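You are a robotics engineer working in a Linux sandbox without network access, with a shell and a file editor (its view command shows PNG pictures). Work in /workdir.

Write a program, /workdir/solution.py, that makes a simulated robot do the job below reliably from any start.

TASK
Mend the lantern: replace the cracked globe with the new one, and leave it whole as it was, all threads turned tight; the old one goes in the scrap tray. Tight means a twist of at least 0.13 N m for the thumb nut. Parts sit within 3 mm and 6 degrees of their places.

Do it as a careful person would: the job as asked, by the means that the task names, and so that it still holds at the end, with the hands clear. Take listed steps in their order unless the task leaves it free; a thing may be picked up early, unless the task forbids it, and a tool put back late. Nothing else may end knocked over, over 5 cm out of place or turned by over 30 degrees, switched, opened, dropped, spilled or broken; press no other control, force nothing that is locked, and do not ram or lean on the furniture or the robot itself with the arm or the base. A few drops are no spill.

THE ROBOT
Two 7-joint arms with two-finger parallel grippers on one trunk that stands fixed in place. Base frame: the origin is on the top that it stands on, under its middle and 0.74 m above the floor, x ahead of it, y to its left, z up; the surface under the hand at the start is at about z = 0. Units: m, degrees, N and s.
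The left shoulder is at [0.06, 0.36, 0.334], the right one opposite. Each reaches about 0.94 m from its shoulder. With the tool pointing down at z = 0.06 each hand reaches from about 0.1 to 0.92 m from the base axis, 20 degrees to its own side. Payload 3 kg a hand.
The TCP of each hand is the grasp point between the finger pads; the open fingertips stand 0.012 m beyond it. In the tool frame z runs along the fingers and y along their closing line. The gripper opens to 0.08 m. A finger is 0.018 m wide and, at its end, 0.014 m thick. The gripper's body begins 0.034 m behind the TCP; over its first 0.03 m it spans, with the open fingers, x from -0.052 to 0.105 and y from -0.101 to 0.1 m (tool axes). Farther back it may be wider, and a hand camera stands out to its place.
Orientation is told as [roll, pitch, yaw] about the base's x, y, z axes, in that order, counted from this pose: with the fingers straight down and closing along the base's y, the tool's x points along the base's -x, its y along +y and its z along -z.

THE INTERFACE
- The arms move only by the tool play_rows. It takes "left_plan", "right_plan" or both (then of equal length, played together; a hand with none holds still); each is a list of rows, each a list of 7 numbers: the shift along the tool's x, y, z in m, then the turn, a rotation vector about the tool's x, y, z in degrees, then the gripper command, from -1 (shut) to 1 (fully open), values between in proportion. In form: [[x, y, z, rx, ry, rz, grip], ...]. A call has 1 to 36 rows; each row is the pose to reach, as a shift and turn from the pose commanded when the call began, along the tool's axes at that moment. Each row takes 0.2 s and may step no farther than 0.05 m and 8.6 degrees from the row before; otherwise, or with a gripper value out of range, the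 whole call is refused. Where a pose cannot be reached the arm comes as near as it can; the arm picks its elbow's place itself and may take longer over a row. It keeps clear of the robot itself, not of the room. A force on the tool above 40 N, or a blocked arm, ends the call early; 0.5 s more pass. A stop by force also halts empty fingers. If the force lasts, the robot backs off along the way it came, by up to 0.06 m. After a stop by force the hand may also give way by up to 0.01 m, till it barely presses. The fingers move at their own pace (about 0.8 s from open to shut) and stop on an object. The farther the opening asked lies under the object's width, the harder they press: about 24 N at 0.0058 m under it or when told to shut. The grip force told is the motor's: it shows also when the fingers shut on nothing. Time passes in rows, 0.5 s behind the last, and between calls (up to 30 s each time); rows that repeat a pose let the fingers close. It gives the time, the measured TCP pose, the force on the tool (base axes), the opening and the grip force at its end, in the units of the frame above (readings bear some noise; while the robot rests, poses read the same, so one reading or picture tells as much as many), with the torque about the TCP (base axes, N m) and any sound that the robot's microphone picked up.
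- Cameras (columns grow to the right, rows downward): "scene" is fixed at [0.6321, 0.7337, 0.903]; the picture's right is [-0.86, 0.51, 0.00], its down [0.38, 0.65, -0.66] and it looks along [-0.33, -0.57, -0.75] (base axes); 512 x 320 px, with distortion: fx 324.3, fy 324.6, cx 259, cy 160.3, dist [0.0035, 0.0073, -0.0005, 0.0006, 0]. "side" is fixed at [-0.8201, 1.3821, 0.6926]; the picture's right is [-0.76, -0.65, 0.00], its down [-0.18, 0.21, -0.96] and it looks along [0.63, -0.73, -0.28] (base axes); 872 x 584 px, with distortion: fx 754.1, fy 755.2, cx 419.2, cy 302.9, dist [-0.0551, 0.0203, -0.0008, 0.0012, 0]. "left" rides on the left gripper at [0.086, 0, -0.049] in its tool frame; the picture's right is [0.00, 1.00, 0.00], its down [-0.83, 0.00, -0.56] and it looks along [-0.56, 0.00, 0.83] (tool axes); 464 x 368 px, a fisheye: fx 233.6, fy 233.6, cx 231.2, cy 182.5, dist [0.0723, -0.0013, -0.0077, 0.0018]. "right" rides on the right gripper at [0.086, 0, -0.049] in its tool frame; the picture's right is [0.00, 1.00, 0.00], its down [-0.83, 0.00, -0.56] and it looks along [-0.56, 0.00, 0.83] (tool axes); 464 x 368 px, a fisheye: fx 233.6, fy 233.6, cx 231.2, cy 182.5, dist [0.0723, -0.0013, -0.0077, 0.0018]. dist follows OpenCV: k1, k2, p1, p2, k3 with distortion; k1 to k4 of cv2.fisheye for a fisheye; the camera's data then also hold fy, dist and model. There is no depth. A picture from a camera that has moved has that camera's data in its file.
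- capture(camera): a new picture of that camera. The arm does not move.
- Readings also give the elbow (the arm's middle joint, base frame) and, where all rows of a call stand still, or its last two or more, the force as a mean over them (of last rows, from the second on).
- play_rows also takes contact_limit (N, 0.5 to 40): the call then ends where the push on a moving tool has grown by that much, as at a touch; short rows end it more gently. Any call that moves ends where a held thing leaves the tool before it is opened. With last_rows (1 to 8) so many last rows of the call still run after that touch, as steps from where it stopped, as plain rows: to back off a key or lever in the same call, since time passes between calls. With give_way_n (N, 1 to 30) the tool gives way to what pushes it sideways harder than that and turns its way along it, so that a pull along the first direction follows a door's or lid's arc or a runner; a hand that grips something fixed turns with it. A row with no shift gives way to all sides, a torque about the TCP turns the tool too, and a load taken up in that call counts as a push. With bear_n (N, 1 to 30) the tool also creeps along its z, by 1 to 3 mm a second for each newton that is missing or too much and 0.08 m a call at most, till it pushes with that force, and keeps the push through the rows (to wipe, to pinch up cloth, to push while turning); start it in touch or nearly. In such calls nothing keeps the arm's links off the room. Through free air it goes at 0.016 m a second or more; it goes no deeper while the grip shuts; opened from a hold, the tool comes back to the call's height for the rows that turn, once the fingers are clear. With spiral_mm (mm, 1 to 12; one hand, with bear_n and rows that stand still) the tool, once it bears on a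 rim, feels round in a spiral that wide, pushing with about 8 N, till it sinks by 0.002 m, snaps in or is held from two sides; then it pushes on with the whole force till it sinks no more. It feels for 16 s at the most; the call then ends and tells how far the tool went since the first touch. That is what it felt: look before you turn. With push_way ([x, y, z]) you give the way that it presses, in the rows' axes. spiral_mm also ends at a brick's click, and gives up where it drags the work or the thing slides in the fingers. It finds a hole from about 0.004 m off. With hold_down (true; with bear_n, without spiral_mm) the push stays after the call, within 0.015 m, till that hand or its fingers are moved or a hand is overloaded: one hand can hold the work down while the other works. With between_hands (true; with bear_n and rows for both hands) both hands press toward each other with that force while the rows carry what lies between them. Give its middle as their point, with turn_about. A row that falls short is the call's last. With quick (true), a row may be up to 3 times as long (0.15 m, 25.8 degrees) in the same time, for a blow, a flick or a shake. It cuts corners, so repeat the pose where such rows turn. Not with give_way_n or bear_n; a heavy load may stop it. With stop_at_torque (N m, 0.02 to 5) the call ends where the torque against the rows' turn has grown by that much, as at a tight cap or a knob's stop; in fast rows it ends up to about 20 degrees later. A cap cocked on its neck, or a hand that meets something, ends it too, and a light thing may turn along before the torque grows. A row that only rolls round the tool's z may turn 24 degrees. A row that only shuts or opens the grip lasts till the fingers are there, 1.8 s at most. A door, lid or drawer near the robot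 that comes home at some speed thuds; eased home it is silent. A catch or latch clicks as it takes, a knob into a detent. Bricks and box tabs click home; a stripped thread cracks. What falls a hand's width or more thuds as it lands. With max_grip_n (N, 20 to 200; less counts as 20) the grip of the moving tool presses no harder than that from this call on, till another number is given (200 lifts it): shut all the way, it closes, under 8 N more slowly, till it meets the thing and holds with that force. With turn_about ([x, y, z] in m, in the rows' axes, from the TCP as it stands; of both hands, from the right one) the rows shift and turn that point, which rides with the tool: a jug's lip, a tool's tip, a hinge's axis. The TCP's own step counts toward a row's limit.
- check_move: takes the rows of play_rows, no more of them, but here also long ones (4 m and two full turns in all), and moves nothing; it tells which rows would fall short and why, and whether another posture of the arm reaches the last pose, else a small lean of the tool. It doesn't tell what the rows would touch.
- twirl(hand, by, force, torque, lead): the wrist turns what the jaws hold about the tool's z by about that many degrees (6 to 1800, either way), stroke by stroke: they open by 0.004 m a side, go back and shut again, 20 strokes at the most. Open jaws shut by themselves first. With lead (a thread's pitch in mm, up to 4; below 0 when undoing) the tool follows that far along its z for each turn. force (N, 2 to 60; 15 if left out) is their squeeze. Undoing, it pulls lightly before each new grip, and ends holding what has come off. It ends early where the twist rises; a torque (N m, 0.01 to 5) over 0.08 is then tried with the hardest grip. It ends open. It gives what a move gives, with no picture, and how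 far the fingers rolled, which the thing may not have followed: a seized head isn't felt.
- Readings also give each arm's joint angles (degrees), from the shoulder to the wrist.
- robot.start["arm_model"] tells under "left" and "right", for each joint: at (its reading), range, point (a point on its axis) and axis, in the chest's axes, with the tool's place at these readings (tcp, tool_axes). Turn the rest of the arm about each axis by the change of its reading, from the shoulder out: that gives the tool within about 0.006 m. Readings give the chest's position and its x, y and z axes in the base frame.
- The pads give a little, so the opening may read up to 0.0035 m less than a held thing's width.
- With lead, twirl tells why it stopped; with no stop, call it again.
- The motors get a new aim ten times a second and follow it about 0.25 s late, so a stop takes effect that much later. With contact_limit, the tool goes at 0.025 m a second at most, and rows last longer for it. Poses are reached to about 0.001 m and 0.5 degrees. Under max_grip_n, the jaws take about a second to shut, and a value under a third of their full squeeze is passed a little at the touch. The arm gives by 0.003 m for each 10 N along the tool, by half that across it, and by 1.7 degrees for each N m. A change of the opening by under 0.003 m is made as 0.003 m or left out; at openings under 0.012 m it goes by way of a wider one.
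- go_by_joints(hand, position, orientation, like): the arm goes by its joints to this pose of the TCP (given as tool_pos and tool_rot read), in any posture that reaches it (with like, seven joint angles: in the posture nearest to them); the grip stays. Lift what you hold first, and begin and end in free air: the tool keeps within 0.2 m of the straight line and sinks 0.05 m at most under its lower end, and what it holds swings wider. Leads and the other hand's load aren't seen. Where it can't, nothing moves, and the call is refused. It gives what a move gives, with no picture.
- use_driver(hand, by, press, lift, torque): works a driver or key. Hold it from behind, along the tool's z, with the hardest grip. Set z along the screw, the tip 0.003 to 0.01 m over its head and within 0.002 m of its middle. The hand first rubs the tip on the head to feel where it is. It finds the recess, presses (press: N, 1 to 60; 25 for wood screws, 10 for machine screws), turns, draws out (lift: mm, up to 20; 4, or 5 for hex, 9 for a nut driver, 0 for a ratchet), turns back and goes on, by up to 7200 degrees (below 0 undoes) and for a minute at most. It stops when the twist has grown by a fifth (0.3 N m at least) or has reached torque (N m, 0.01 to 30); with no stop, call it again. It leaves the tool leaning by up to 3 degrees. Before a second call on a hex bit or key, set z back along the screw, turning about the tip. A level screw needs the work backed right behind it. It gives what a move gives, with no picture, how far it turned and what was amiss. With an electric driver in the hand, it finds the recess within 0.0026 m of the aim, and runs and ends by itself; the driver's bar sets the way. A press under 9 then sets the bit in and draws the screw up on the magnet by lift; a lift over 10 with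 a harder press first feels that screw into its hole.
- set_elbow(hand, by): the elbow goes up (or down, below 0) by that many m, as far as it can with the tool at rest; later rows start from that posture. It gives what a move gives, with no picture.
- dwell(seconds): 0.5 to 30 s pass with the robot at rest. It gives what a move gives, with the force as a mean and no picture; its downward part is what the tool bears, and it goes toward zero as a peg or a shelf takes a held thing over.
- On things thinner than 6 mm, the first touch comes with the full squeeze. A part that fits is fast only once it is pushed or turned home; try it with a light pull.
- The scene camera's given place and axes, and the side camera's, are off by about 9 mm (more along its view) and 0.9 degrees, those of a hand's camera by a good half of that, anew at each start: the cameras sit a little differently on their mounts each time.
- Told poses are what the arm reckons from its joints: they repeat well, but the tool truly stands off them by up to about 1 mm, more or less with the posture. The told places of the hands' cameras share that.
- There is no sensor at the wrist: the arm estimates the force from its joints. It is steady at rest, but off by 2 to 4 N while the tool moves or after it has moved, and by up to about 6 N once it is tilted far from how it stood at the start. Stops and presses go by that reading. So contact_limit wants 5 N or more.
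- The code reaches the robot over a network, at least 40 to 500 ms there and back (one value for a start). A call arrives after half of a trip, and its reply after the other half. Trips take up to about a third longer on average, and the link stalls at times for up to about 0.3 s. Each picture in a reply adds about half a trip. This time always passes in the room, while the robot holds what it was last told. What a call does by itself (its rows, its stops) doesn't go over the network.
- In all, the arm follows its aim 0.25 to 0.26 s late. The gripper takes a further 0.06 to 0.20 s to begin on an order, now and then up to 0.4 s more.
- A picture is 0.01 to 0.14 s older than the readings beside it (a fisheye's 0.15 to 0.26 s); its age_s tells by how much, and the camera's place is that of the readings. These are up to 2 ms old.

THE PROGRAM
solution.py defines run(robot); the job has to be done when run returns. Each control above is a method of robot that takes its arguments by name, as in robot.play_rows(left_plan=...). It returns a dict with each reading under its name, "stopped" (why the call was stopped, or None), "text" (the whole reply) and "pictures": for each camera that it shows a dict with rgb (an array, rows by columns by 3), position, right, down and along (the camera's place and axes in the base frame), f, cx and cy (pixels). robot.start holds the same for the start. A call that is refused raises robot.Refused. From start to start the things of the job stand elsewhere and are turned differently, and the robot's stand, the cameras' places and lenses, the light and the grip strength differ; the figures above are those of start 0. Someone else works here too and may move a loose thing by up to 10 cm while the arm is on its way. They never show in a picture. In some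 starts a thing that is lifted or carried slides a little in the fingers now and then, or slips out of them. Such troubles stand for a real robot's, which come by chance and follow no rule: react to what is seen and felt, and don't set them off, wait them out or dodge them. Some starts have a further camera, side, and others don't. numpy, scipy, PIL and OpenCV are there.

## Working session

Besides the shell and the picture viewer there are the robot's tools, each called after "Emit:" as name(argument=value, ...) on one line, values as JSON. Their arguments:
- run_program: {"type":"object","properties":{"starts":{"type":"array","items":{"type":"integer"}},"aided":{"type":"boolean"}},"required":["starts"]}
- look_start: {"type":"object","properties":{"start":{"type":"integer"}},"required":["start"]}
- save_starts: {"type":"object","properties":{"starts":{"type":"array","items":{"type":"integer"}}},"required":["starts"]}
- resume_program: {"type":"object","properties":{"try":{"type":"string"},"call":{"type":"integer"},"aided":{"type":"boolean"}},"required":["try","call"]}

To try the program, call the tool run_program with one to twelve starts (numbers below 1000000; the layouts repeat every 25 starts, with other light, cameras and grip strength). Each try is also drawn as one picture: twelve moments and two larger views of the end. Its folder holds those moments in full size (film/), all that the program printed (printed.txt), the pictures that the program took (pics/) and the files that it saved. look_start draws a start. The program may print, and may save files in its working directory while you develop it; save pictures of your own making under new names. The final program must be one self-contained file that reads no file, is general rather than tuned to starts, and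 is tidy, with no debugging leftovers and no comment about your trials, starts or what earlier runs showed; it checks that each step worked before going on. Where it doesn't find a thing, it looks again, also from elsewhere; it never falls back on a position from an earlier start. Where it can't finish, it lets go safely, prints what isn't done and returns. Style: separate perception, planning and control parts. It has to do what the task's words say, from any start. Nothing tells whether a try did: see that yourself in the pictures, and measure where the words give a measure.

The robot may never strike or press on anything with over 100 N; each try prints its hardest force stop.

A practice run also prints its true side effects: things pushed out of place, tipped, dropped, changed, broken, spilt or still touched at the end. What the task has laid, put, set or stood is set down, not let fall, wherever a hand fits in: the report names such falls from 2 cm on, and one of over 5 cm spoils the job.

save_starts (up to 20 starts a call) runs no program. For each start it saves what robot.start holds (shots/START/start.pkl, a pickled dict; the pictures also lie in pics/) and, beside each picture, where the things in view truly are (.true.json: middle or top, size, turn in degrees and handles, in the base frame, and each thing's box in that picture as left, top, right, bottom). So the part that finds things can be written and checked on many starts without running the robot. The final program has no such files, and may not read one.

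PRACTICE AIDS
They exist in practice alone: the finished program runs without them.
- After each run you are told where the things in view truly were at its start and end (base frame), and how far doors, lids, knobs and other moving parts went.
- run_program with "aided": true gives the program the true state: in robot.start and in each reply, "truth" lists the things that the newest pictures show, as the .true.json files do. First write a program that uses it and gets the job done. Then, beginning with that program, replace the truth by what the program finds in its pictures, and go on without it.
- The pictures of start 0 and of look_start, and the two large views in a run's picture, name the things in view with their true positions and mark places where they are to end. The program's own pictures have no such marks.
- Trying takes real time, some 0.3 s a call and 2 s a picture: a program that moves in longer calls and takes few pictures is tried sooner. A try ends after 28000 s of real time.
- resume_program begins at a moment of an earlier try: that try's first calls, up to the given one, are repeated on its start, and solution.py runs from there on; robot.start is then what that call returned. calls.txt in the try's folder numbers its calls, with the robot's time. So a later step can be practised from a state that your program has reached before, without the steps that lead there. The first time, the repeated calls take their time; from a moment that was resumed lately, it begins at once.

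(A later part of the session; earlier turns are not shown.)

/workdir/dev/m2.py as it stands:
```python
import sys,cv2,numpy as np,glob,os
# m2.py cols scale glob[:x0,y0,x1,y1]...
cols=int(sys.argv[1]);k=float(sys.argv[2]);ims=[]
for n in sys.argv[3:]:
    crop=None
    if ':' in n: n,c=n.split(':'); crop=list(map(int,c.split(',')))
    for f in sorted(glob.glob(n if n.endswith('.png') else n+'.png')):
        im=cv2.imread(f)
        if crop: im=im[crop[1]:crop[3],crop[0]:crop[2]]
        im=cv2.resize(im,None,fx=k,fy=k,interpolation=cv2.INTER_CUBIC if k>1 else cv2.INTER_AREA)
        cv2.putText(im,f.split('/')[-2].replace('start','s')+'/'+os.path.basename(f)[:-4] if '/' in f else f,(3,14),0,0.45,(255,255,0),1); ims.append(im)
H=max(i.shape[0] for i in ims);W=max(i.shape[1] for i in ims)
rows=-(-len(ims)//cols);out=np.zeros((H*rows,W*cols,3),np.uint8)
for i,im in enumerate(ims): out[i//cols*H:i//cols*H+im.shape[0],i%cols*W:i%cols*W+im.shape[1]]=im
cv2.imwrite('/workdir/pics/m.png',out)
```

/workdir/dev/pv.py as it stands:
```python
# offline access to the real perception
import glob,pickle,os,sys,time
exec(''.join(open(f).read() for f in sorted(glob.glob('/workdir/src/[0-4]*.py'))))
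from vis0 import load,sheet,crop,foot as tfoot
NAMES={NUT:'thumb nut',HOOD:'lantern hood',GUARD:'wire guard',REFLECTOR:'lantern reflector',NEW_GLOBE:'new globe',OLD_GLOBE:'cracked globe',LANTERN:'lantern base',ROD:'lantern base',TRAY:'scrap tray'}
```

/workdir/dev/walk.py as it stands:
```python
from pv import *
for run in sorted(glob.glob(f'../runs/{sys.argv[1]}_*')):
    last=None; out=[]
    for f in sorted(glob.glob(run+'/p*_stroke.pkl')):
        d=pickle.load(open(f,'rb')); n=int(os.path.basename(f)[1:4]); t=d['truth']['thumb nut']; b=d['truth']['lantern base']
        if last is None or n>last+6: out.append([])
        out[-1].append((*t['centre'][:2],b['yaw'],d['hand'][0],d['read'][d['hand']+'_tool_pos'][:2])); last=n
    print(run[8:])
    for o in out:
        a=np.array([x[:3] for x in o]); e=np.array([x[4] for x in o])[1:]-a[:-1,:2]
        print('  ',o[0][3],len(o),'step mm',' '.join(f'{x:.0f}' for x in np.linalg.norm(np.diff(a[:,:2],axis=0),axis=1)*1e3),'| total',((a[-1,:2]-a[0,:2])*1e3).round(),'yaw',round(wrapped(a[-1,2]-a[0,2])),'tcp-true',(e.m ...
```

Emit:
run_program(starts=[0,2,3,4,5,6,9,10,11,12,13,14], aided=true)

```text
start 0: the program ran to its end; ended at 517 s after 295 calls; force stops 0; side effects: lamp globe old was dropped, not set down; picture: runs/033_start0/film.png
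truly, at the start (base frame, m): lantern base middle [0.187, -0.039, 0.095], turned -124.0 degrees; new globe middle [0.224, 0.122, 0.035], turned -163.0 degrees; lantern reflector middle [0.189, -0.037, 0.126], turned -124.0 degrees; wire guard middle [0.189, -0.037, 0.101], turned -124.0 degrees; lantern hood middle [0.189, -0.037, 0.158], turned -124.0 degrees; thumb nut middle [0.189, -0.037, 0.186], turned -124.0 degrees; cracked globe middle [0.189, -0.037, 0.087], turned -124.0 degrees; lamp scrap top [0.339, -0.261, 0.004], turned -59.0 degrees; spare globes box middle [0.6, -0.15, 0.045], turned -89.0 degrees; lamp cells box middle [0.6, -0.39, 0.035], turned -92.0 degrees
truly, at the end (base frame, m): lantern base middle [0.188, -0.038, 0.095], turned -120.0 degrees; new globe middle [0.224, 0.122, 0.035], turned -163.0 degrees; lantern reflector middle [0.319, 0.079, 0.011], turned 161.0 degrees; wire guard middle [0.53, -0.023, 0.035], turned -179.0 degrees; lantern hood middle [0.21, -0.194, 0.018], turned 107.0 degrees; thumb nut middle [0.142, 0.061, 0.01], turned 143.0 degrees; cracked globe middle [0.44, -0.015, 0.035], turned -114.0 degrees; lamp scrap top [0.339, -0.261, 0.004], turned -59.0 degrees
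218   DROP thumb nut from r 0.06 z 0.22 -> tilt 0 z 0.01 r 0.11 went 0.04 p032_r_seek 
234   DROP hood from r 0.12 z 0.13 -> tilt 180 z 0.018 r 0.16 went 0.22 p035_r_seek 
250   DROP guard from r 0.07 z 0.21 -> tilt 105 z 0.035 r 0.31 went 0.25 p038_r_seek 
267   DROP cracked globe from r 0.09 z 0.23 -> tilt 0 z 0.035 r 0.08 went 0.01 p041_r_seek 
269   DROP reflector from r 0.09 z 0.23 -> tilt 0 z 0.074 r 0.08 went 0.02 p042_r_seek 
288   DROP cracked globe from r 0.03 z 0.23 -> tilt 0 z 0.035 r 0.25 went 0.22 p048_r_seek 
292   DROP reflector from r 0.03 z 0.23 -> tilt 180 z 0.011 r 0.17 went 0.15 p050_r_seek

start 2: the program ran to its end; ended at 654 s after 359 calls; force stops 0; side effects: lamp globe old was dropped, not set down; lamp hood was dropped, not set down; lamp guard was dropped, not set down; picture: runs/033_start2/film.png
truly, at the start (base frame, m): lantern base middle [0.339, -0.225, 0.095], turned -148.0 degrees; new globe middle [0.132, -0.17, 0.035], turned -170.0 degrees; lantern reflector middle [0.341, -0.223, 0.126], turned -148.0 degrees; wire guard middle [0.341, -0.223, 0.101], turned -148.0 degrees; lantern hood middle [0.341, -0.223, 0.158], turned -148.0 degrees; thumb nut middle [0.341, -0.223, 0.186], turned -148.0 degrees; cracked globe middle [0.341, -0.223, 0.087], turned -148.0 degrees; lamp scrap top [0.312, -0.461, 0.004], turned 47.0 degrees; leaflet middle [0.573, -0.068, 0.133], turned -87.0 degrees; scrap tray middle [0.312, -0.461, 0.018], turned 47.0 degrees; spare globes box middle [0.65, -0.4, 0.045], turned -89.0 degrees
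truly, at the end (base frame, m): 
204   DROP thumb nut from r 0.12 z 0.18 -> tilt 0 z 0.01 r 0.13 went 0.01 p031_l_seek 
222   DROP thumb nut from r 0.13 z 0.22 -> tilt 0 z 0.01 r 0.12 went 0.0 p035_l_seek 
247   DROP hood from r 0.06 z 0.21 -> tilt 172 z 0.022 r 0.3 went 0.24 p038_r_seek 
266   DROP guard from r 0.03 z 0.21 -> tilt 0 z 0.101 r 0.0 went 0.03 p041_r_seek 
271    guard the fingers met something on their way to the guard
278    guard the fingers met something on their way to the guard
289    guard the fingers did not get the guard
309   DROP cracked globe from r 0.13 z 0.19 -> tilt 0 z 0.087 r 0.01 went 0.13 p048_r_seek 
315   DROP reflector from r 0.13 z 0.19 -> tilt 0 z 0.126 r 0.01 went 0.13 p050_r_seek 
318    cracked globe the lantern is not to be seen
322    cracked globe the lantern is not to be seen
328    cracked globe the lantern is not to be seen
332    new globe the lantern is not to be seen
336    new globe the lantern is not to be seen
339    reflector the lantern is not to be seen
344    reflector the lantern is not to be seen
350    reflector the lantern is not to be seen
354    reflector the lantern is not to be seen

start 3: the program ran to its end; ended at 533 s after 326 calls; force stops 0; side effects: lamp hood is still touched; picture: runs/033_start3/film.png
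truly, at the start (base frame, m): lantern base middle [0.191, 0.163, 0.095], turned -66.0 degrees; new globe middle [0.184, 0.037, 0.035], turned 86.0 degrees; wire guard middle [0.189, 0.166, 0.101], turned -66.0 degrees; lantern hood middle [0.189, 0.166, 0.158], turned -66.0 degrees; thumb nut middle [0.189, 0.166, 0.186], turned -66.0 degrees; cracked globe middle [0.189, 0.166, 0.087], turned -66.0 degrees; lamp scrap top [0.143, -0.161, 0.004], turned -71.0 degrees; leaflet middle [0.431, 0.377, 0.133], turned -78.0 degrees; spare globes box middle [0.55, -0.1, 0.045], turned -89.0 degrees
truly, at the end (base frame, m): lantern base middle [0.264, 0.064, 0.095], turned -61.0 degrees; new globe middle [0.184, 0.037, 0.035], turned 86.0 degrees; lantern reflector middle [0.263, 0.066, 0.126], turned -55.0 degrees; wire guard middle [0.263, 0.066, 0.101], turned -24.0 degrees; lantern hood middle [0.073, 0.052, 0.04], turned -17.0 degrees; thumb nut middle [0.252, -0.103, 0.01], turned 60.0 degrees; cracked globe middle [0.262, 0.066, 0.087], turned -58.0 degrees; lamp scrap top [0.143, -0.161, 0.004], turned -71.0 degrees
255   DROP thumb nut from r 0.27 z 0.22 -> tilt 0 z 0.01 r 0.29 went 0.02 p042_r_seek 
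278   DROP thumb nut from r 0.29 z 0.15 -> tilt 180 z 0.01 r 0.28 went 0.05 p047_r_seek 
300   DROP hood from r 0.03 z 0.21 -> tilt 32 z 0.04 r 0.17 went 0.14 p050_r_seek 
320   DROP guard from r 0.13 z 0.17 -> tilt 0 z 0.101 r 0.13 went 0.01 p052_l_seek 
322    guard the lantern is not to be seen

start 4: the program ran to its end; ended at 600 s after 332 calls; force stops 0; side effects: lamp globe old was dropped, not set down; picture: runs/033_start4/film.png
truly, at the start (base frame, m): lantern base middle [0.154, -0.019, 0.095], turned -53.0 degrees; new globe middle [0.158, 0.135, 0.035], turned -162.0 degrees; lantern reflector middle [0.152, -0.017, 0.126], turned -53.0 degrees; wire guard middle [0.152, -0.017, 0.101], turned -53.0 degrees; lantern hood middle [0.152, -0.017, 0.158], turned -53.0 degrees; thumb nut middle [0.152, -0.017, 0.186], turned -53.0 degrees; cracked globe middle [0.152, -0.017, 0.087], turned -53.0 degrees; lamp scrap top [0.16, -0.189, 0.004], turned -113.0 degrees; spare globes box middle [0.6, -0.05, 0.045], turned -89.0 degrees; lamp cells box middle [0.6, -0.29, 0.035], turned -92.0 degrees; leaflet middle [0.475, 0.372, 0.133], turned -75.0 degrees
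truly, at the end (base frame, m): lantern base middle [0.154, -0.021, 0.095], turned -52.0 degrees; new globe middle [0.328, 0.395, 0.028], turned -102.0 degrees; lantern reflector middle [-0.007, -0.245, 0.011], turned 12.0 degrees; wire guard middle [0.304, -0.062, 0.035], turned 65.0 degrees; lantern hood middle [0.2, 0.273, 0.018], turned -57.0 degrees; thumb nut middle [0.215, -0.119, 0.01], turned 116.0 degrees; cracked globe middle [0.135, -0.203, 0.032], turned -33.0 degrees; lamp scrap top [0.151, -0.196, 0.004], turned -110.0 degrees
212   DROP thumb nut from r 0.09 z 0.22 -> tilt 180 z 0.01 r 0.12 went 0.04 p033_l_seek 
237   DROP hood from r 0.34 z 0.21 -> tilt 0 z 0.018 r 0.29 went 0.08 p036_r_seek 
262   DROP guard from r 0.09 z 0.21 -> tilt 105 z 0.035 r 0.16 went 0.11 p039_l_seek 
286   DROP cracked globe from r 0.15 z 0.23 -> tilt 90 z 0.032 r 0.18 went 0.09 p043_r_seek 
294   DROP reflector from r 0.15 z 0.23 -> tilt 180 z 0.011 r 0.28 went 0.24 p045_r_seek 
326   DROP new globe from r 0.03 z 0.23 -> tilt 90 z 0.028 r 0.45 went 0.42 p051_r_seek

start 5: the program ran to its end; ended at 802 s after 474 calls; force stops 0; side effects: lamp globe old was dropped, not set down; picture: runs/033_start5/film.png
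truly, at the start (base frame, m): lantern base middle [0.286, 0.316, 0.095], turned -99.0 degrees; new globe middle [0.224, 0.132, 0.035], turned 171.0 degrees; lantern reflector middle [0.286, 0.319, 0.126], turned -99.0 degrees; wire guard middle [0.286, 0.319, 0.101], turned -99.0 degrees; lantern hood middle [0.286, 0.319, 0.158], turned -99.0 degrees; thumb nut middle [0.286, 0.319, 0.186], turned -99.0 degrees; cracked globe middle [0.286, 0.319, 0.087], turned -99.0 degrees; lamp scrap top [0.194, -0.158, 0.004], turned -65.0 degrees; leaflet middle [0.524, 0.435, 0.133], turned -77.0 degrees; spare globes box middle [0.65, 0.0, 0.045], turned -89.0 degrees
truly, at the end (base frame, m): 
320   DROP thumb nut from r 0.12 z 0.15 -> tilt 0 z 0.01 r 0.12 went 0.0 p047_r_seek 
344   DROP thumb nut from r 0.12 z 0.22 -> tilt 180 z 0.01 r 0.18 went 0.07 p052_r_seek 
360   DROP hood from r 0.09 z 0.21 -> tilt 0 z 0.018 r 0.1 went 0.0 p054_r_seek 
373    guard the left hand did not get there: stopped in row 4 (left hand): the held thing left the tool; the commanded pose is now the measured one
390   DROP guard from r 0.12 z 0.13 -> tilt 0 z 0.048 r 0.11 went 0.04 p058_l_seek 
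405   DROP cracked globe from r 0.13 z 0.19 -> tilt 90 z 0.028 r 0.24 went 0.12 p062_l_seek 
410   DROP reflector from r 0.13 z 0.19 -> tilt 0 z 0.011 r 0.49 went 0.37 p064_l_seek 
430   DROP new globe from r 0.07 z 0.23 -> tilt 90 z 0.028 r 0.14 went 0.17 p070_l_seek 
460   DROP reflector from r 0.15 z 0.21 -> tilt 0 z 0.011 r 0.49 went 0.34 p075_r_seek 
469    reflector the reflector is not to be seen

start 6: the program ran to its end; ended at 598 s after 368 calls; force stops 0; side effects: lamp globe old was dropped, not set down; lamp guard was dropped, not set down; lamp hood was dropped, not set down; picture: runs/033_start6/film.png
truly, at the start (base frame, m): lantern base middle [0.259, 0.14, 0.095], turned -81.0 degrees; new globe middle [0.084, 0.205, 0.035], turned -97.0 degrees; lantern reflector middle [0.259, 0.142, 0.126], turned -81.0 degrees; wire guard middle [0.259, 0.142, 0.101], turned -81.0 degrees; lantern hood middle [0.259, 0.142, 0.158], turned -81.0 degrees; thumb nut middle [0.259, 0.142, 0.186], turned -81.0 degrees; cracked globe middle [0.259, 0.142, 0.087], turned -81.0 degrees; lamp scrap top [0.194, -0.16, 0.004], turned -72.0 degrees; leaflet middle [0.437, 0.549, 0.133], turned -80.0 degrees; spare globes box middle [0.6, 0.0, 0.045], turned -89.0 degrees
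truly, at the end (base frame, m): lantern base middle [0.268, 0.153, 0.095], turned -56.0 degrees; new globe middle [0.466, 0.015, 0.028], turned -47.0 degrees; lantern reflector middle [0.245, -0.237, 0.076], turned -46.0 degrees; wire guard middle [0.488, -0.068, 0.035], turned -171.0 degrees; lantern hood middle [0.178, 0.086, 0.018], turned -57.0 degrees; thumb nut middle [0.518, 0.062, 0.016], turned -3.0 degrees; cracked globe middle [0.244, -0.239, 0.035], turned -45.0 degrees; lamp scrap top [0.193, -0.157, 0.004], turned -71.0 degrees
220   DROP thumb nut from r 0.12 z 0.22 -> tilt 0 z 0.01 r 0.13 went 0.01 p034_r_seek 
243   DROP thumb nut from r 0.13 z 0.22 -> tilt 52 z 0.016 r 0.12 went 0.08 p039_r_seek 
262   DROP hood from r 0.13 z 0.21 -> tilt 0 z 0.018 r 0.13 went 0.0 p041_r_seek 
280   DROP hood from r 0.09 z 0.21 -> tilt 0 z 0.018 r 0.11 went 0.02 p045_r_seek 
290    guard the right hand did not get there: stopped in row 4 (right hand): the held thing left the tool; the commanded pose is now the measured one
307   DROP guard from r 0.12 z 0.17 -> tilt 105 z 0.035 r 0.31 went 0.23 p049_r_seek 
322   DROP cracked globe from r 0.41 z 0.23 -> tilt 0 z 0.035 r 0.4 went 0.02 p052_r_seek 
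324   DROP reflector from r 0.41 z 0.23 -> tilt 8 z 0.076 r 0.39 went 0.02 p053_r_seek 
334    cracked globe the cracked globe is not to be seen
362   DROP new globe from r 0.03 z 0.23 -> tilt 90 z 0.028 r 0.25 went 0.21 p062_l_seek

start 9: the program ran to its end; ended at 409 s after 244 calls; force stops 0; side effects: none; picture: runs/033_start9/film.png
truly, at the start (base frame, m): lantern base middle [0.075, 0.148, 0.095], turned -129.0 degrees; new globe middle [0.191, 0.014, 0.035], turned -141.0 degrees; lantern reflector middle [0.077, 0.15, 0.126], turned -129.0 degrees; wire guard middle [0.077, 0.15, 0.101], turned -129.0 degrees; lantern hood middle [0.077, 0.15, 0.158], turned -129.0 degrees; thumb nut middle [0.077, 0.15, 0.186], turned -129.0 degrees; cracked globe middle [0.077, 0.15, 0.087], turned -129.0 degrees; lamp scrap top [0.184, -0.205, 0.004], turned -70.0 degrees; spare globes box middle [0.55, -0.05, 0.045], turned -89.0 degrees; leaflet middle [0.401, 0.332, 0.133], turned -106.0 degrees
truly, at the end (base frame, m): 
205   DROP thumb nut from r 0.13 z 0.22 -> tilt 180 z 0.01 r 0.13 went 0.05 p032_r_seek 
224   DROP hood from r 0.18 z 0.21 -> tilt 0 z 0.233 r 0.0 went 0.18 p035_r_seek 
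229    hood the lantern is not to be seen
233    hood the lantern is not to be seen
238    hood the lantern is not to be seen

start 10: the program ran to its end; ended at 532 s after 302 calls; force stops 0; side effects: lamp scrap is still touched; lamp globe old was dropped, not set down; picture: runs/033_start10/film.png
truly, at the start (base frame, m): lantern base middle [0.179, 0.098, 0.095], turned -153.0 degrees; new globe middle [0.131, -0.081, 0.035], turned -10.0 degrees; wire guard middle [0.181, 0.099, 0.101], turned -153.0 degrees; lantern hood middle [0.181, 0.099, 0.158], turned -153.0 degrees; thumb nut middle [0.181, 0.099, 0.186], turned -153.0 degrees; cracked globe middle [0.181, 0.099, 0.087], turned -153.0 degrees; lamp scrap top [0.218, -0.263, 0.004], turned -127.0 degrees; leaflet middle [0.588, 0.44, 0.133], turned -82.0 degrees; lamp cells box middle [0.65, -0.34, 0.035], turned -92.0 degrees; spare globes box middle [0.65, -0.1, 0.045], turned -89.0 degrees
truly, at the end (base frame, m): lantern base middle [0.18, 0.097, 0.095], turned -141.0 degrees; new globe middle [0.131, -0.081, 0.035], turned -10.0 degrees; lantern reflector middle [0.45, -0.327, 0.011], turned -33.0 degrees; wire guard middle [0.248, 0.185, 0.035], turned 126.0 degrees; lantern hood middle [-0.069, 0.178, 0.018], turned 104.0 degrees; thumb nut middle [0.254, 0.053, 0.01], turned 100.0 degrees; cracked globe middle [0.291, -0.156, 0.028], turned -162.0 degrees; lamp scrap top [0.213, -0.269, 0.004], turned -126.0 degrees
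219   DROP thumb nut from r 0.09 z 0.22 -> tilt 0 z 0.01 r 0.09 went 0.01 p035_r_seek 
239   the right arm did not get to its posture: False
241   the right arm did not get to its posture: False
249   DROP hood from r 0.09 z 0.21 -> tilt 180 z 0.018 r 0.26 went 0.18 p038_r_seek 
253    guard go_by_joints was refused: it found no way there; nothing moved
275   DROP guard from r 0.06 z 0.21 -> tilt 105 z 0.035 r 0.11 went 0.05 p041_l_seek 
292   DROP cracked globe from r 0.13 z 0.23 -> tilt 90 z 0.028 r 0.28 went 0.16 p045_l_seek 
297   DROP reflector from r 0.13 z 0.23 -> tilt 180 z 0.011 r 0.5 went 0.38 p047_l_seek

start 11: the program ran to its end; ended at 531 s after 265 calls; force stops 0; side effects: none; picture: runs/033_start11/film.png
truly, at the start (base frame, m): lantern base middle [0.325, -0.247, 0.095], turned -65.0 degrees; new globe middle [0.183, -0.146, 0.035], turned -74.0 degrees; lantern reflector middle [0.324, -0.244, 0.126], turned -65.0 degrees; wire guard middle [0.324, -0.244, 0.101], turned -65.0 degrees; lantern hood middle [0.324, -0.244, 0.158], turned -65.0 degrees; thumb nut middle [0.324, -0.244, 0.186], turned -65.0 degrees; cracked globe middle [0.324, -0.244, 0.087], turned -65.0 degrees; lamp scrap top [0.246, -0.45, 0.004], turned -85.0 degrees; leaflet middle [0.553, 0.024, 0.133], turned -88.0 degrees; scrap tray middle [0.246, -0.45, 0.018], turned -85.0 degrees
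truly, at the end (base frame, m): 
206   DROP thumb nut from r 0.13 z 0.18 -> tilt 0 z 0.01 r 0.15 went 0.03 p032_l_seek 
227   DROP thumb nut from r 0.13 z 0.22 -> tilt 180 z 0.01 r 0.15 went 0.03 p037_l_seek 
245   DROP hood from r 0.09 z 0.21 -> tilt 0 z 0.232 r 0.0 went 0.09 p040_l_seek 
251    hood the lantern is not to be seen
255    hood the lantern is not to be seen
260    hood the lantern is not to be seen

start 12: the program ran to its end; ended at 702 s after 360 calls; force stops 1, the hardest at 40 N; side effects: lamp guard was dropped, not set down; lamp hood was dropped, not set down; picture: runs/033_start12/film.png
truly, at the start (base frame, m): lantern base middle [0.106, 0.137, 0.095], turned -134.0 degrees; new globe middle [0.173, -0.004, 0.035], turned 137.0 degrees; lantern reflector middle [0.108, 0.139, 0.126], turned -134.0 degrees; wire guard middle [0.108, 0.139, 0.101], turned -134.0 degrees; lantern hood middle [0.108, 0.139, 0.158], turned -134.0 degrees; thumb nut middle [0.108, 0.139, 0.186], turned -134.0 degrees; cracked globe middle [0.108, 0.139, 0.087], turned -134.0 degrees; lamp scrap top [0.16, -0.164, 0.004], turned -113.0 degrees; leaflet middle [0.511, 0.472, 0.133], turned -95.0 degrees; spare globes box middle [0.6, -0.05, 0.045], turned -89.0 degrees
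truly, at the end (base frame, m): 
195   DROP thumb nut from r 0.06 z 0.22 -> tilt 180 z 0.01 r 0.36 went 0.3 p032_r_seek 
211   DROP hood from r 0.13 z 0.13 -> tilt 0 z 0.018 r 0.12 went 0.0 p034_r_seek 
231   DROP hood from r 0.06 z 0.21 -> tilt 177 z 0.019 r 0.23 went 0.17 p039_r_seek 
250   DROP guard from r 0.12 z 0.21 -> tilt 0 z 0.101 r 0.0 went 0.13 p042_l_seek 
256    guard the fingers did not get the guard
266    guard the fingers did not get the guard
280    guard the fingers did not get the guard
287    cracked globe the guard is not to be seen
293    cracked globe the guard is not to be seen
304    cracked globe the guard is not to be seen
314    cracked globe the guard is not to be seen
321    reflector the guard is not to be seen
334    reflector the guard is not to be seen
346    reflector the guard is not to be seen
356    reflector the guard is not to be seen

start 13: the program ran to its end; ended at 639 s after 334 calls; force stops 0; side effects: none; picture: runs/033_start13/film.png
truly, at the start (base frame, m): lantern base middle [0.124, 0.085, 0.095], turned -126.0 degrees; new globe middle [0.211, 0.202, 0.035], turned -70.0 degrees; wire guard middle [0.126, 0.087, 0.101], turned -126.0 degrees; lantern hood middle [0.126, 0.087, 0.158], turned -126.0 degrees; thumb nut middle [0.126, 0.087, 0.186], turned -126.0 degrees; cracked globe middle [0.126, 0.087, 0.087], turned -126.0 degrees; lamp scrap top [0.17, -0.106, 0.004], turned -65.0 degrees; leaflet middle [0.409, 0.421, 0.133], turned -83.0 degrees; spare globes box middle [0.55, 0.0, 0.045], turned -89.0 degrees; lamp cells box middle [0.55, -0.24, 0.035], turned -92.0 degrees
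truly, at the end (base frame, m): lantern base middle [0.121, 0.109, 0.095], turned -68.0 degrees; new globe middle [0.211, 0.202, 0.035], turned -70.0 degrees; lantern reflector middle [0.119, 0.111, 0.126], turned -67.0 degrees; wire guard middle [0.121, 0.104, 0.125], turned -69.0 degrees; lantern hood middle [0.466, 0.033, 0.026], turned -177.0 degrees; thumb nut middle [0.226, 0.045, 0.01], turned -42.0 degrees; cracked globe middle [0.119, 0.112, 0.087], turned -68.0 degrees; lamp scrap top [0.17, -0.106, 0.004], turned -65.0 degrees
208   DROP thumb nut from r 0.12 z 0.18 -> tilt 0 z 0.01 r 0.15 went 0.02 p032_r_seek 
232   DROP thumb nut from r 0.06 z 0.22 -> tilt 180 z 0.01 r 0.13 went 0.07 p037_r_seek 
250   DROP hood from r 0.09 z 0.21 -> tilt 133 z 0.026 r 0.36 went 0.26 p040_r_seek 
268   DROP guard from r 0.03 z 0.21 -> tilt 14 z 0.125 r 0.01 went 0.03 p043_l_seek 
271    cracked globe the lantern is not to be seen
282    cracked globe the lantern is not to be seen
290    cracked globe the reflector is not to be seen
301    cracked globe the reflector is not to be seen
305    reflector the lantern is not to be seen
313    reflector the lantern is not to be seen
321    reflector the reflector is not to be seen
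328    reflector the lantern is not to be seen

start 14: the program ran to its end; ended at 661 s after 333 calls; force stops 0; side effects: none; picture: runs/033_start14/film.png
truly, at the start (base frame, m): lantern base middle [0.125, 0.143, 0.095], turned -97.0 degrees; new globe middle [0.141, -0.032, 0.035], turned -145.0 degrees; wire guard middle [0.125, 0.146, 0.101], turned -97.0 degrees; lantern hood middle [0.125, 0.146, 0.158], turned -97.0 degrees; thumb nut middle [0.125, 0.146, 0.186], turned -97.0 degrees; cracked globe middle [0.125, 0.146, 0.087], turned -97.0 degrees; lamp scrap top [0.255, -0.236, 0.004], turned -101.0 degrees; leaflet middle [0.444, 0.378, 0.133], turned -94.0 degrees; spare globes box middle [0.6, -0.15, 0.045], turned -89.0 degrees
truly, at the end (base frame, m): 
196   DROP thumb nut from r 0.13 z 0.18 -> tilt 0 z 0.01 r 0.14 went 0.02 p031_r_seek 
220   DROP thumb nut from r 0.13 z 0.15 -> tilt 176 z 0.011 r 0.28 went 0.27 p036_r_seek 
243   DROP hood from r 0.13 z 0.13 -> tilt 0 z 0.158 r 0.0 went 0.12 p039_r_seek 
249    hood the lantern is not to be seen
253    hood the lantern is not to be seen
257    hood the lantern is not to be seen
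262    guard the lantern is not to be seen
267    guard the lantern is not to be seen
271    guard the lantern is not to be seen
278    guard the lantern is not to be seen
285    cracked globe the lantern is not to be seen
289    cracked globe the lantern is not to be seen
293    cracked globe the lantern is not to be seen
297    cracked globe the lantern is not to be seen
300    new globe the lantern is not to be seen
310    new globe the lantern is not to be seen
314    reflector the lantern is not to be seen
318    reflector the lantern is not to be seen
323    reflector the lantern is not to be seen
327    reflector the lantern is not to be seen
```

```bash
cd /workdir/dev; grep -h "DROP" ../runs/033_start{2,3,9,11,12,14}/log.txt | grep -c UNSEEN; python3 m2.py 4 1 ../runs/033_start2/p04[18]*png ../runs/033_start9/p03[345]*png ../runs/033_start11/p040*png ../runs/033_start12/p042*png ../runs/033_start14/p03[789]*png ../runs/033_start3/p05[02]*png
```

```text
0
```

View /workdir/pics/m.png

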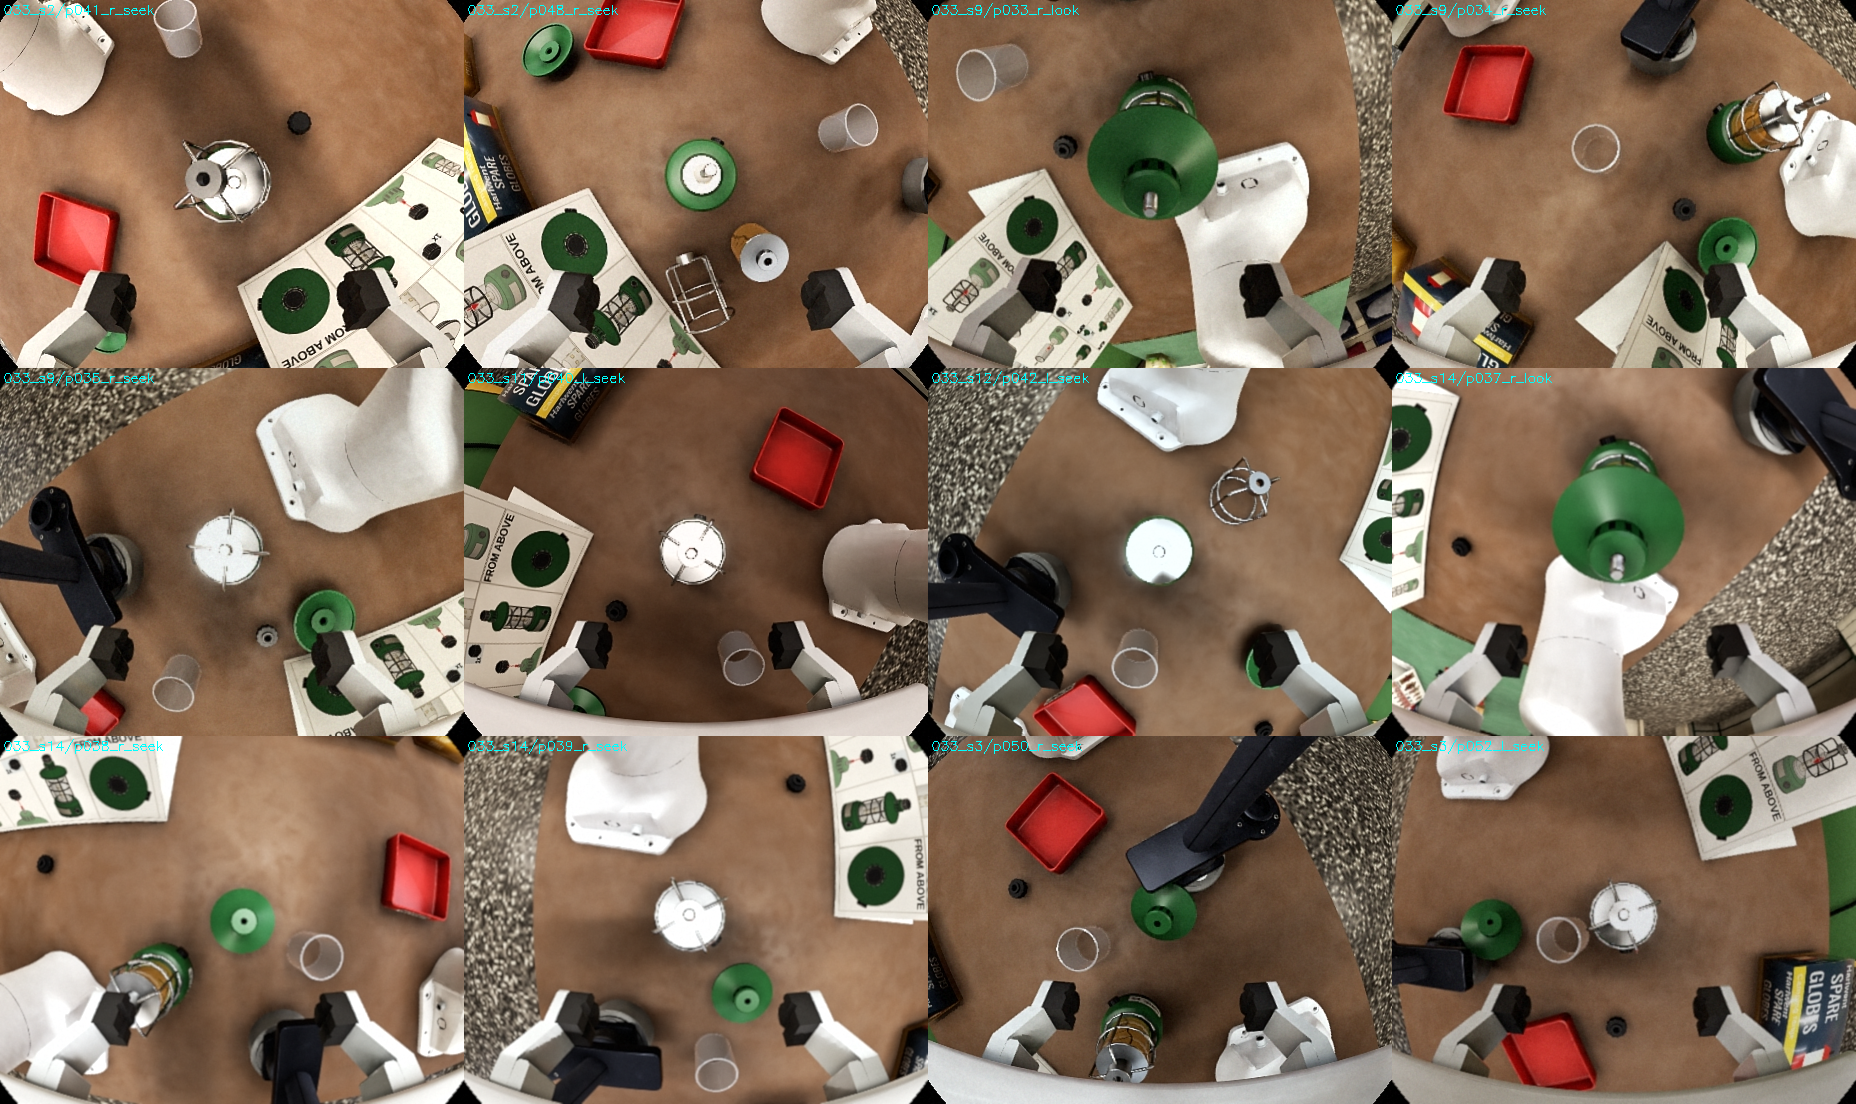

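View /workdir/runs/033_start9/film.png

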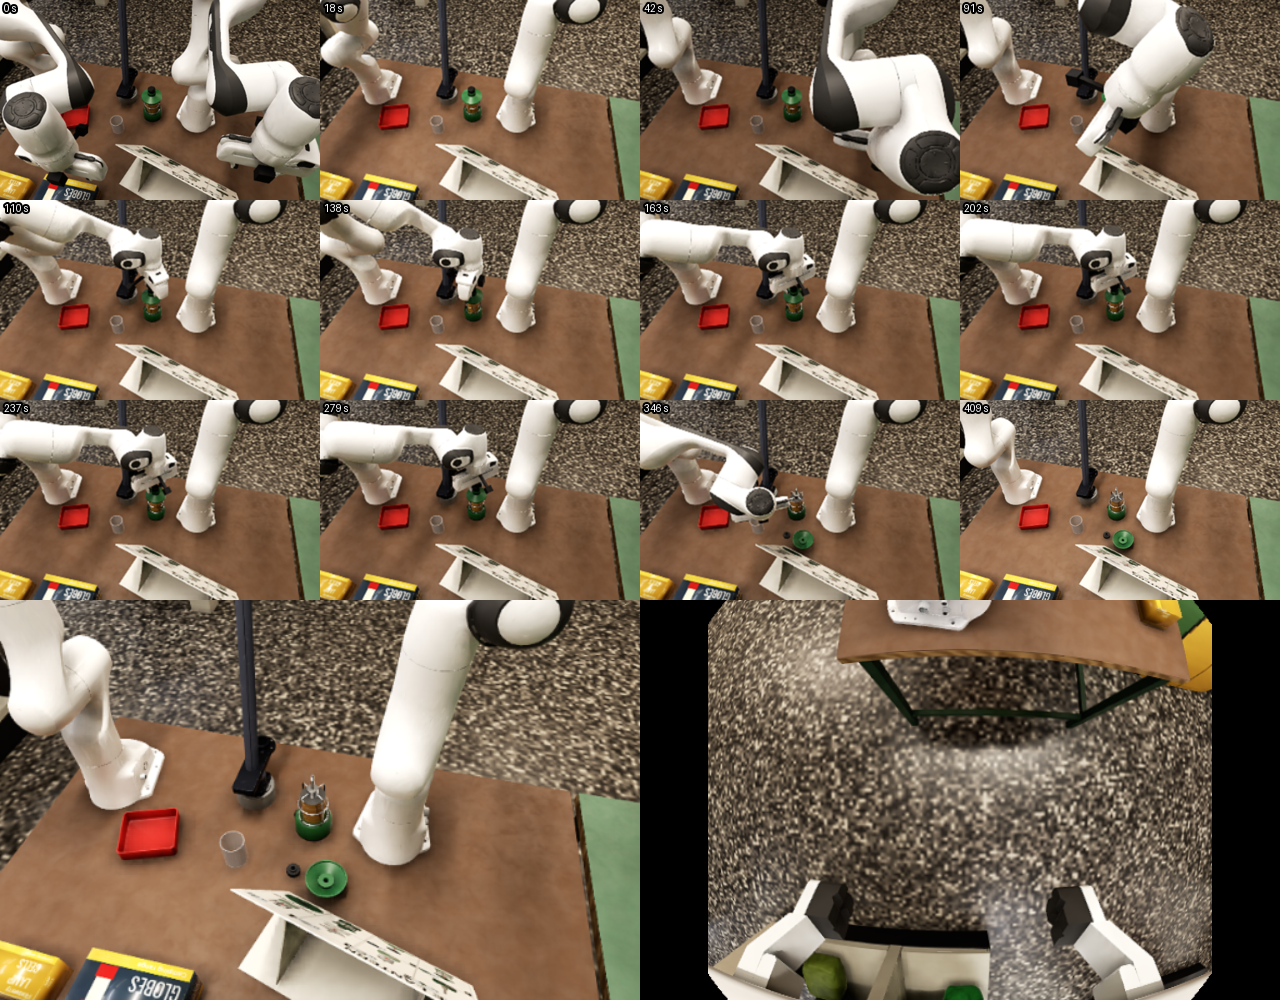

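```bash
cd /workdir/dev; python3 walk.py 033 | cut -c1-190 | paste - - ; grep -n "did not get to its posture" -B6 -A8 ../runs/033_start10/log.txt | cut -c1-170 | head -30; sed -n '236,254p' ../runs/033_start10/calls.txt | cut -c1-200
```

```text
033_start0	   l 17 step mm 1 0 0 0 1 0 0 0 0 1 1 0 0 0 0 1 | total [1. 2.] yaw 4 tcp-true [-0.9  0.7] [0.4 0.6]
033_start10	   r 17 step mm 0 2 0 0 0 0 0 1 0 0 1 0 0 0 0 1 | total [ 1. -1.] yaw 12 tcp-true [ 0.6 -1. ] [0.7 0.5]
033_start11	   l 17 step mm 2 3 0 0 0 1 0 0 1 0 0 0 1 0 0 0 | total [-7.  0.] yaw 17 tcp-true [-1.2 -0. ] [0.6 0.8]
033_start12	   r 17 step mm 2 1 0 0 2 2 2 0 4 3 2 1 1 0 0 1 | total [21. -5.] yaw 41 tcp-true [ 1.4 -0.5] [0.5 0.3]
033_start13	   r 17 step mm 3 4 5 3 2 0 1 0 3 1 1 0 2 0 1 1 | total [-6. 24.] yaw 58 tcp-true [-1.9  1.6] [0.7 1. ]
033_start14	   r 17 step mm 2 4 4 0 2 1 2 3 2 4 3 4 0 1 3 2 | total [-18.  29.] yaw 77 tcp-true [-1.1  1.5] [0.9 0.8]
033_start2	   l 17 step mm 2 4 0 0 0 1 1 0 1 2 1 1 0 1 1 0 | total [12.  9.] yaw 24 tcp-true [-0.1  1.1] [1.1 0.7]
033_start3	   r 20 step mm 1 1 0 0 0 1 1 1 1 0 0 0 1 0 0 0 1 2 0 | total [0. 6.] yaw 6 tcp-true [-1.1  1.3] [0.6 0.6]
033_start4	   l 18 step mm 0 0 0 0 0 0 0 0 1 0 0 1 1 0 1 0 1 | total [ 1. -1.] yaw 1 tcp-true [ 0.5 -0.8] [0.5 0.6]
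033_start5	   r 33 step mm 1 0 0 1 0 0 1 0 0 0 0 0 0 0 0 0 0 1 1 0 1 0 0 1 0 0 0 0 0 0 0 0 | total [-5.  3.] yaw 8 tcp-true [-1.4  0. ] [0.7 0.5]
033_start6	   r 17 step mm 2 2 0 0 1 1 3 0 0 4 0 0 0 1 0 1 | total [ 7. 14.] yaw 25 tcp-true [0.2 1.2] [0.8 0.6]
033_start9	   r 17 step mm 3 3 2 0 4 1 0 1 2 0 0 4 1 0 2 1 | total [-12.  18.] yaw 48 tcp-true [-1.9 -0.2] [0.6 0.8]
51- 206    356       find p034_r_look lantern 7 shift [-0.0, 0.1, -0.4] q 0.71 top 0.66 err [-0.8, -0.8]
52- 214    367       [heard] thud
53- 219    378   DROP thumb nut from r 0.09 z 0.22 -> tilt 0 z 0.01 r 0.09 went 0.01 p035_r_seek 
54- 219    378      right tilt 0 hd 285.0 goal [0.06 0.18 0.  ] merit 4.4
55- 223    385       find p036_r_look lantern 6 shift [0.1, -0.1, -0.1] q 0.66 top 0.76 err [-0.6, -0.9]
56- 229    394       [heard] thud
57: 239    413   the right arm did not get to its posture: False
58: 241    416   the right arm did not get to its posture: False
59- 249    428   DROP hood from r 0.09 z 0.21 -> tilt 180 z 0.018 r 0.26 went 0.18 p038_r_seek 
60- 249    428      left tilt 75 hd 172.5 goal [0.24 0.33 0.  ] merit 1.0
61- 253    439    guard go_by_joints was refused: it found no way there; nothing moved
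62- 253    439      recovered; missing [] load None
63- 253    439      left tilt 75 hd 180.0 goal [0.24 0.33 0.  ] merit 0.7
64- 264    463       [truth] p039_l_look hood off [0.0, 0.0, 0.0] tilt 180
65- 264    463       find p039_l_look lantern 5 shift [2.2, -0.0, 0.4] q 0.45 top 0.56 err [1.5, -0.9]
66- 270    472       [heard] thud
236 406.0 s go_by_joints
237 409.0 s go_by_joints
238 410.8 s go_by_joints
239 412.6 s go_by_joints
240 413.8 s go_by_joints
241 416.3 s go_by_joints
242 417.4 s go_by_joints
243 419.3 s go_by_joints
244 420.8 s go_by_joints
245 422.5 s go_by_joints
246 424.4 s go_by_joints
247 426.1 s go_by_joints
248 427.7 s go_by_joints
249 428.2 s capture
250 435.0 s go_by_joints
251 437.1 s go_by_joints
252 439.3 s go_by_joints
253 444.7 s go_by_joints
254 446.6 s go_by_joints
```

```bash
cd /workdir/dev; grep -n "lantern off" ../runs/033_start3/log.txt | head -4 | cut -c1-150; python3 m2.py 6 3 ../runs/033_start0/p035*png:182,134,282,234 ../runs/033_start10/p038*png:182,134,282,234 ../runs/033_start0/p050*png:182,134,282,234 ../runs/033_start10/p047*png:182,134,282,234 ../runs/033_start4/p033*png:182,134,282,234 ../runs/033_start6/p039*png:182,134,282,234 ../runs/033_start13/p040*png:182,134,282,234 ../runs/033_start0/p038*png:182,134,282,234 ../runs/033_start13/p043*png:182,134,282,234 ../runs/033_start4/p043*png:182,134,282,234 ../runs/033_start4/p051*png:182,134,282,234 ../runs/033_start6/p053*png:182,134,282,234
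```

```text
83: 320    506       [truth] p052_l_seek lantern off [74.5, -103.9, 0.0] tilt 0
89: 322    512       [truth] p053_l_base lantern off [74.5, -103.9, 0.0] tilt 0Traceback (most recent call last):
  File "/workdir/dev/m2.py", line 12, in <module>
    H=max(i.shape[0] for i in ims);W=max(i.shape[1] for i in ims)
ValueError: max() iterable argument is empty
```

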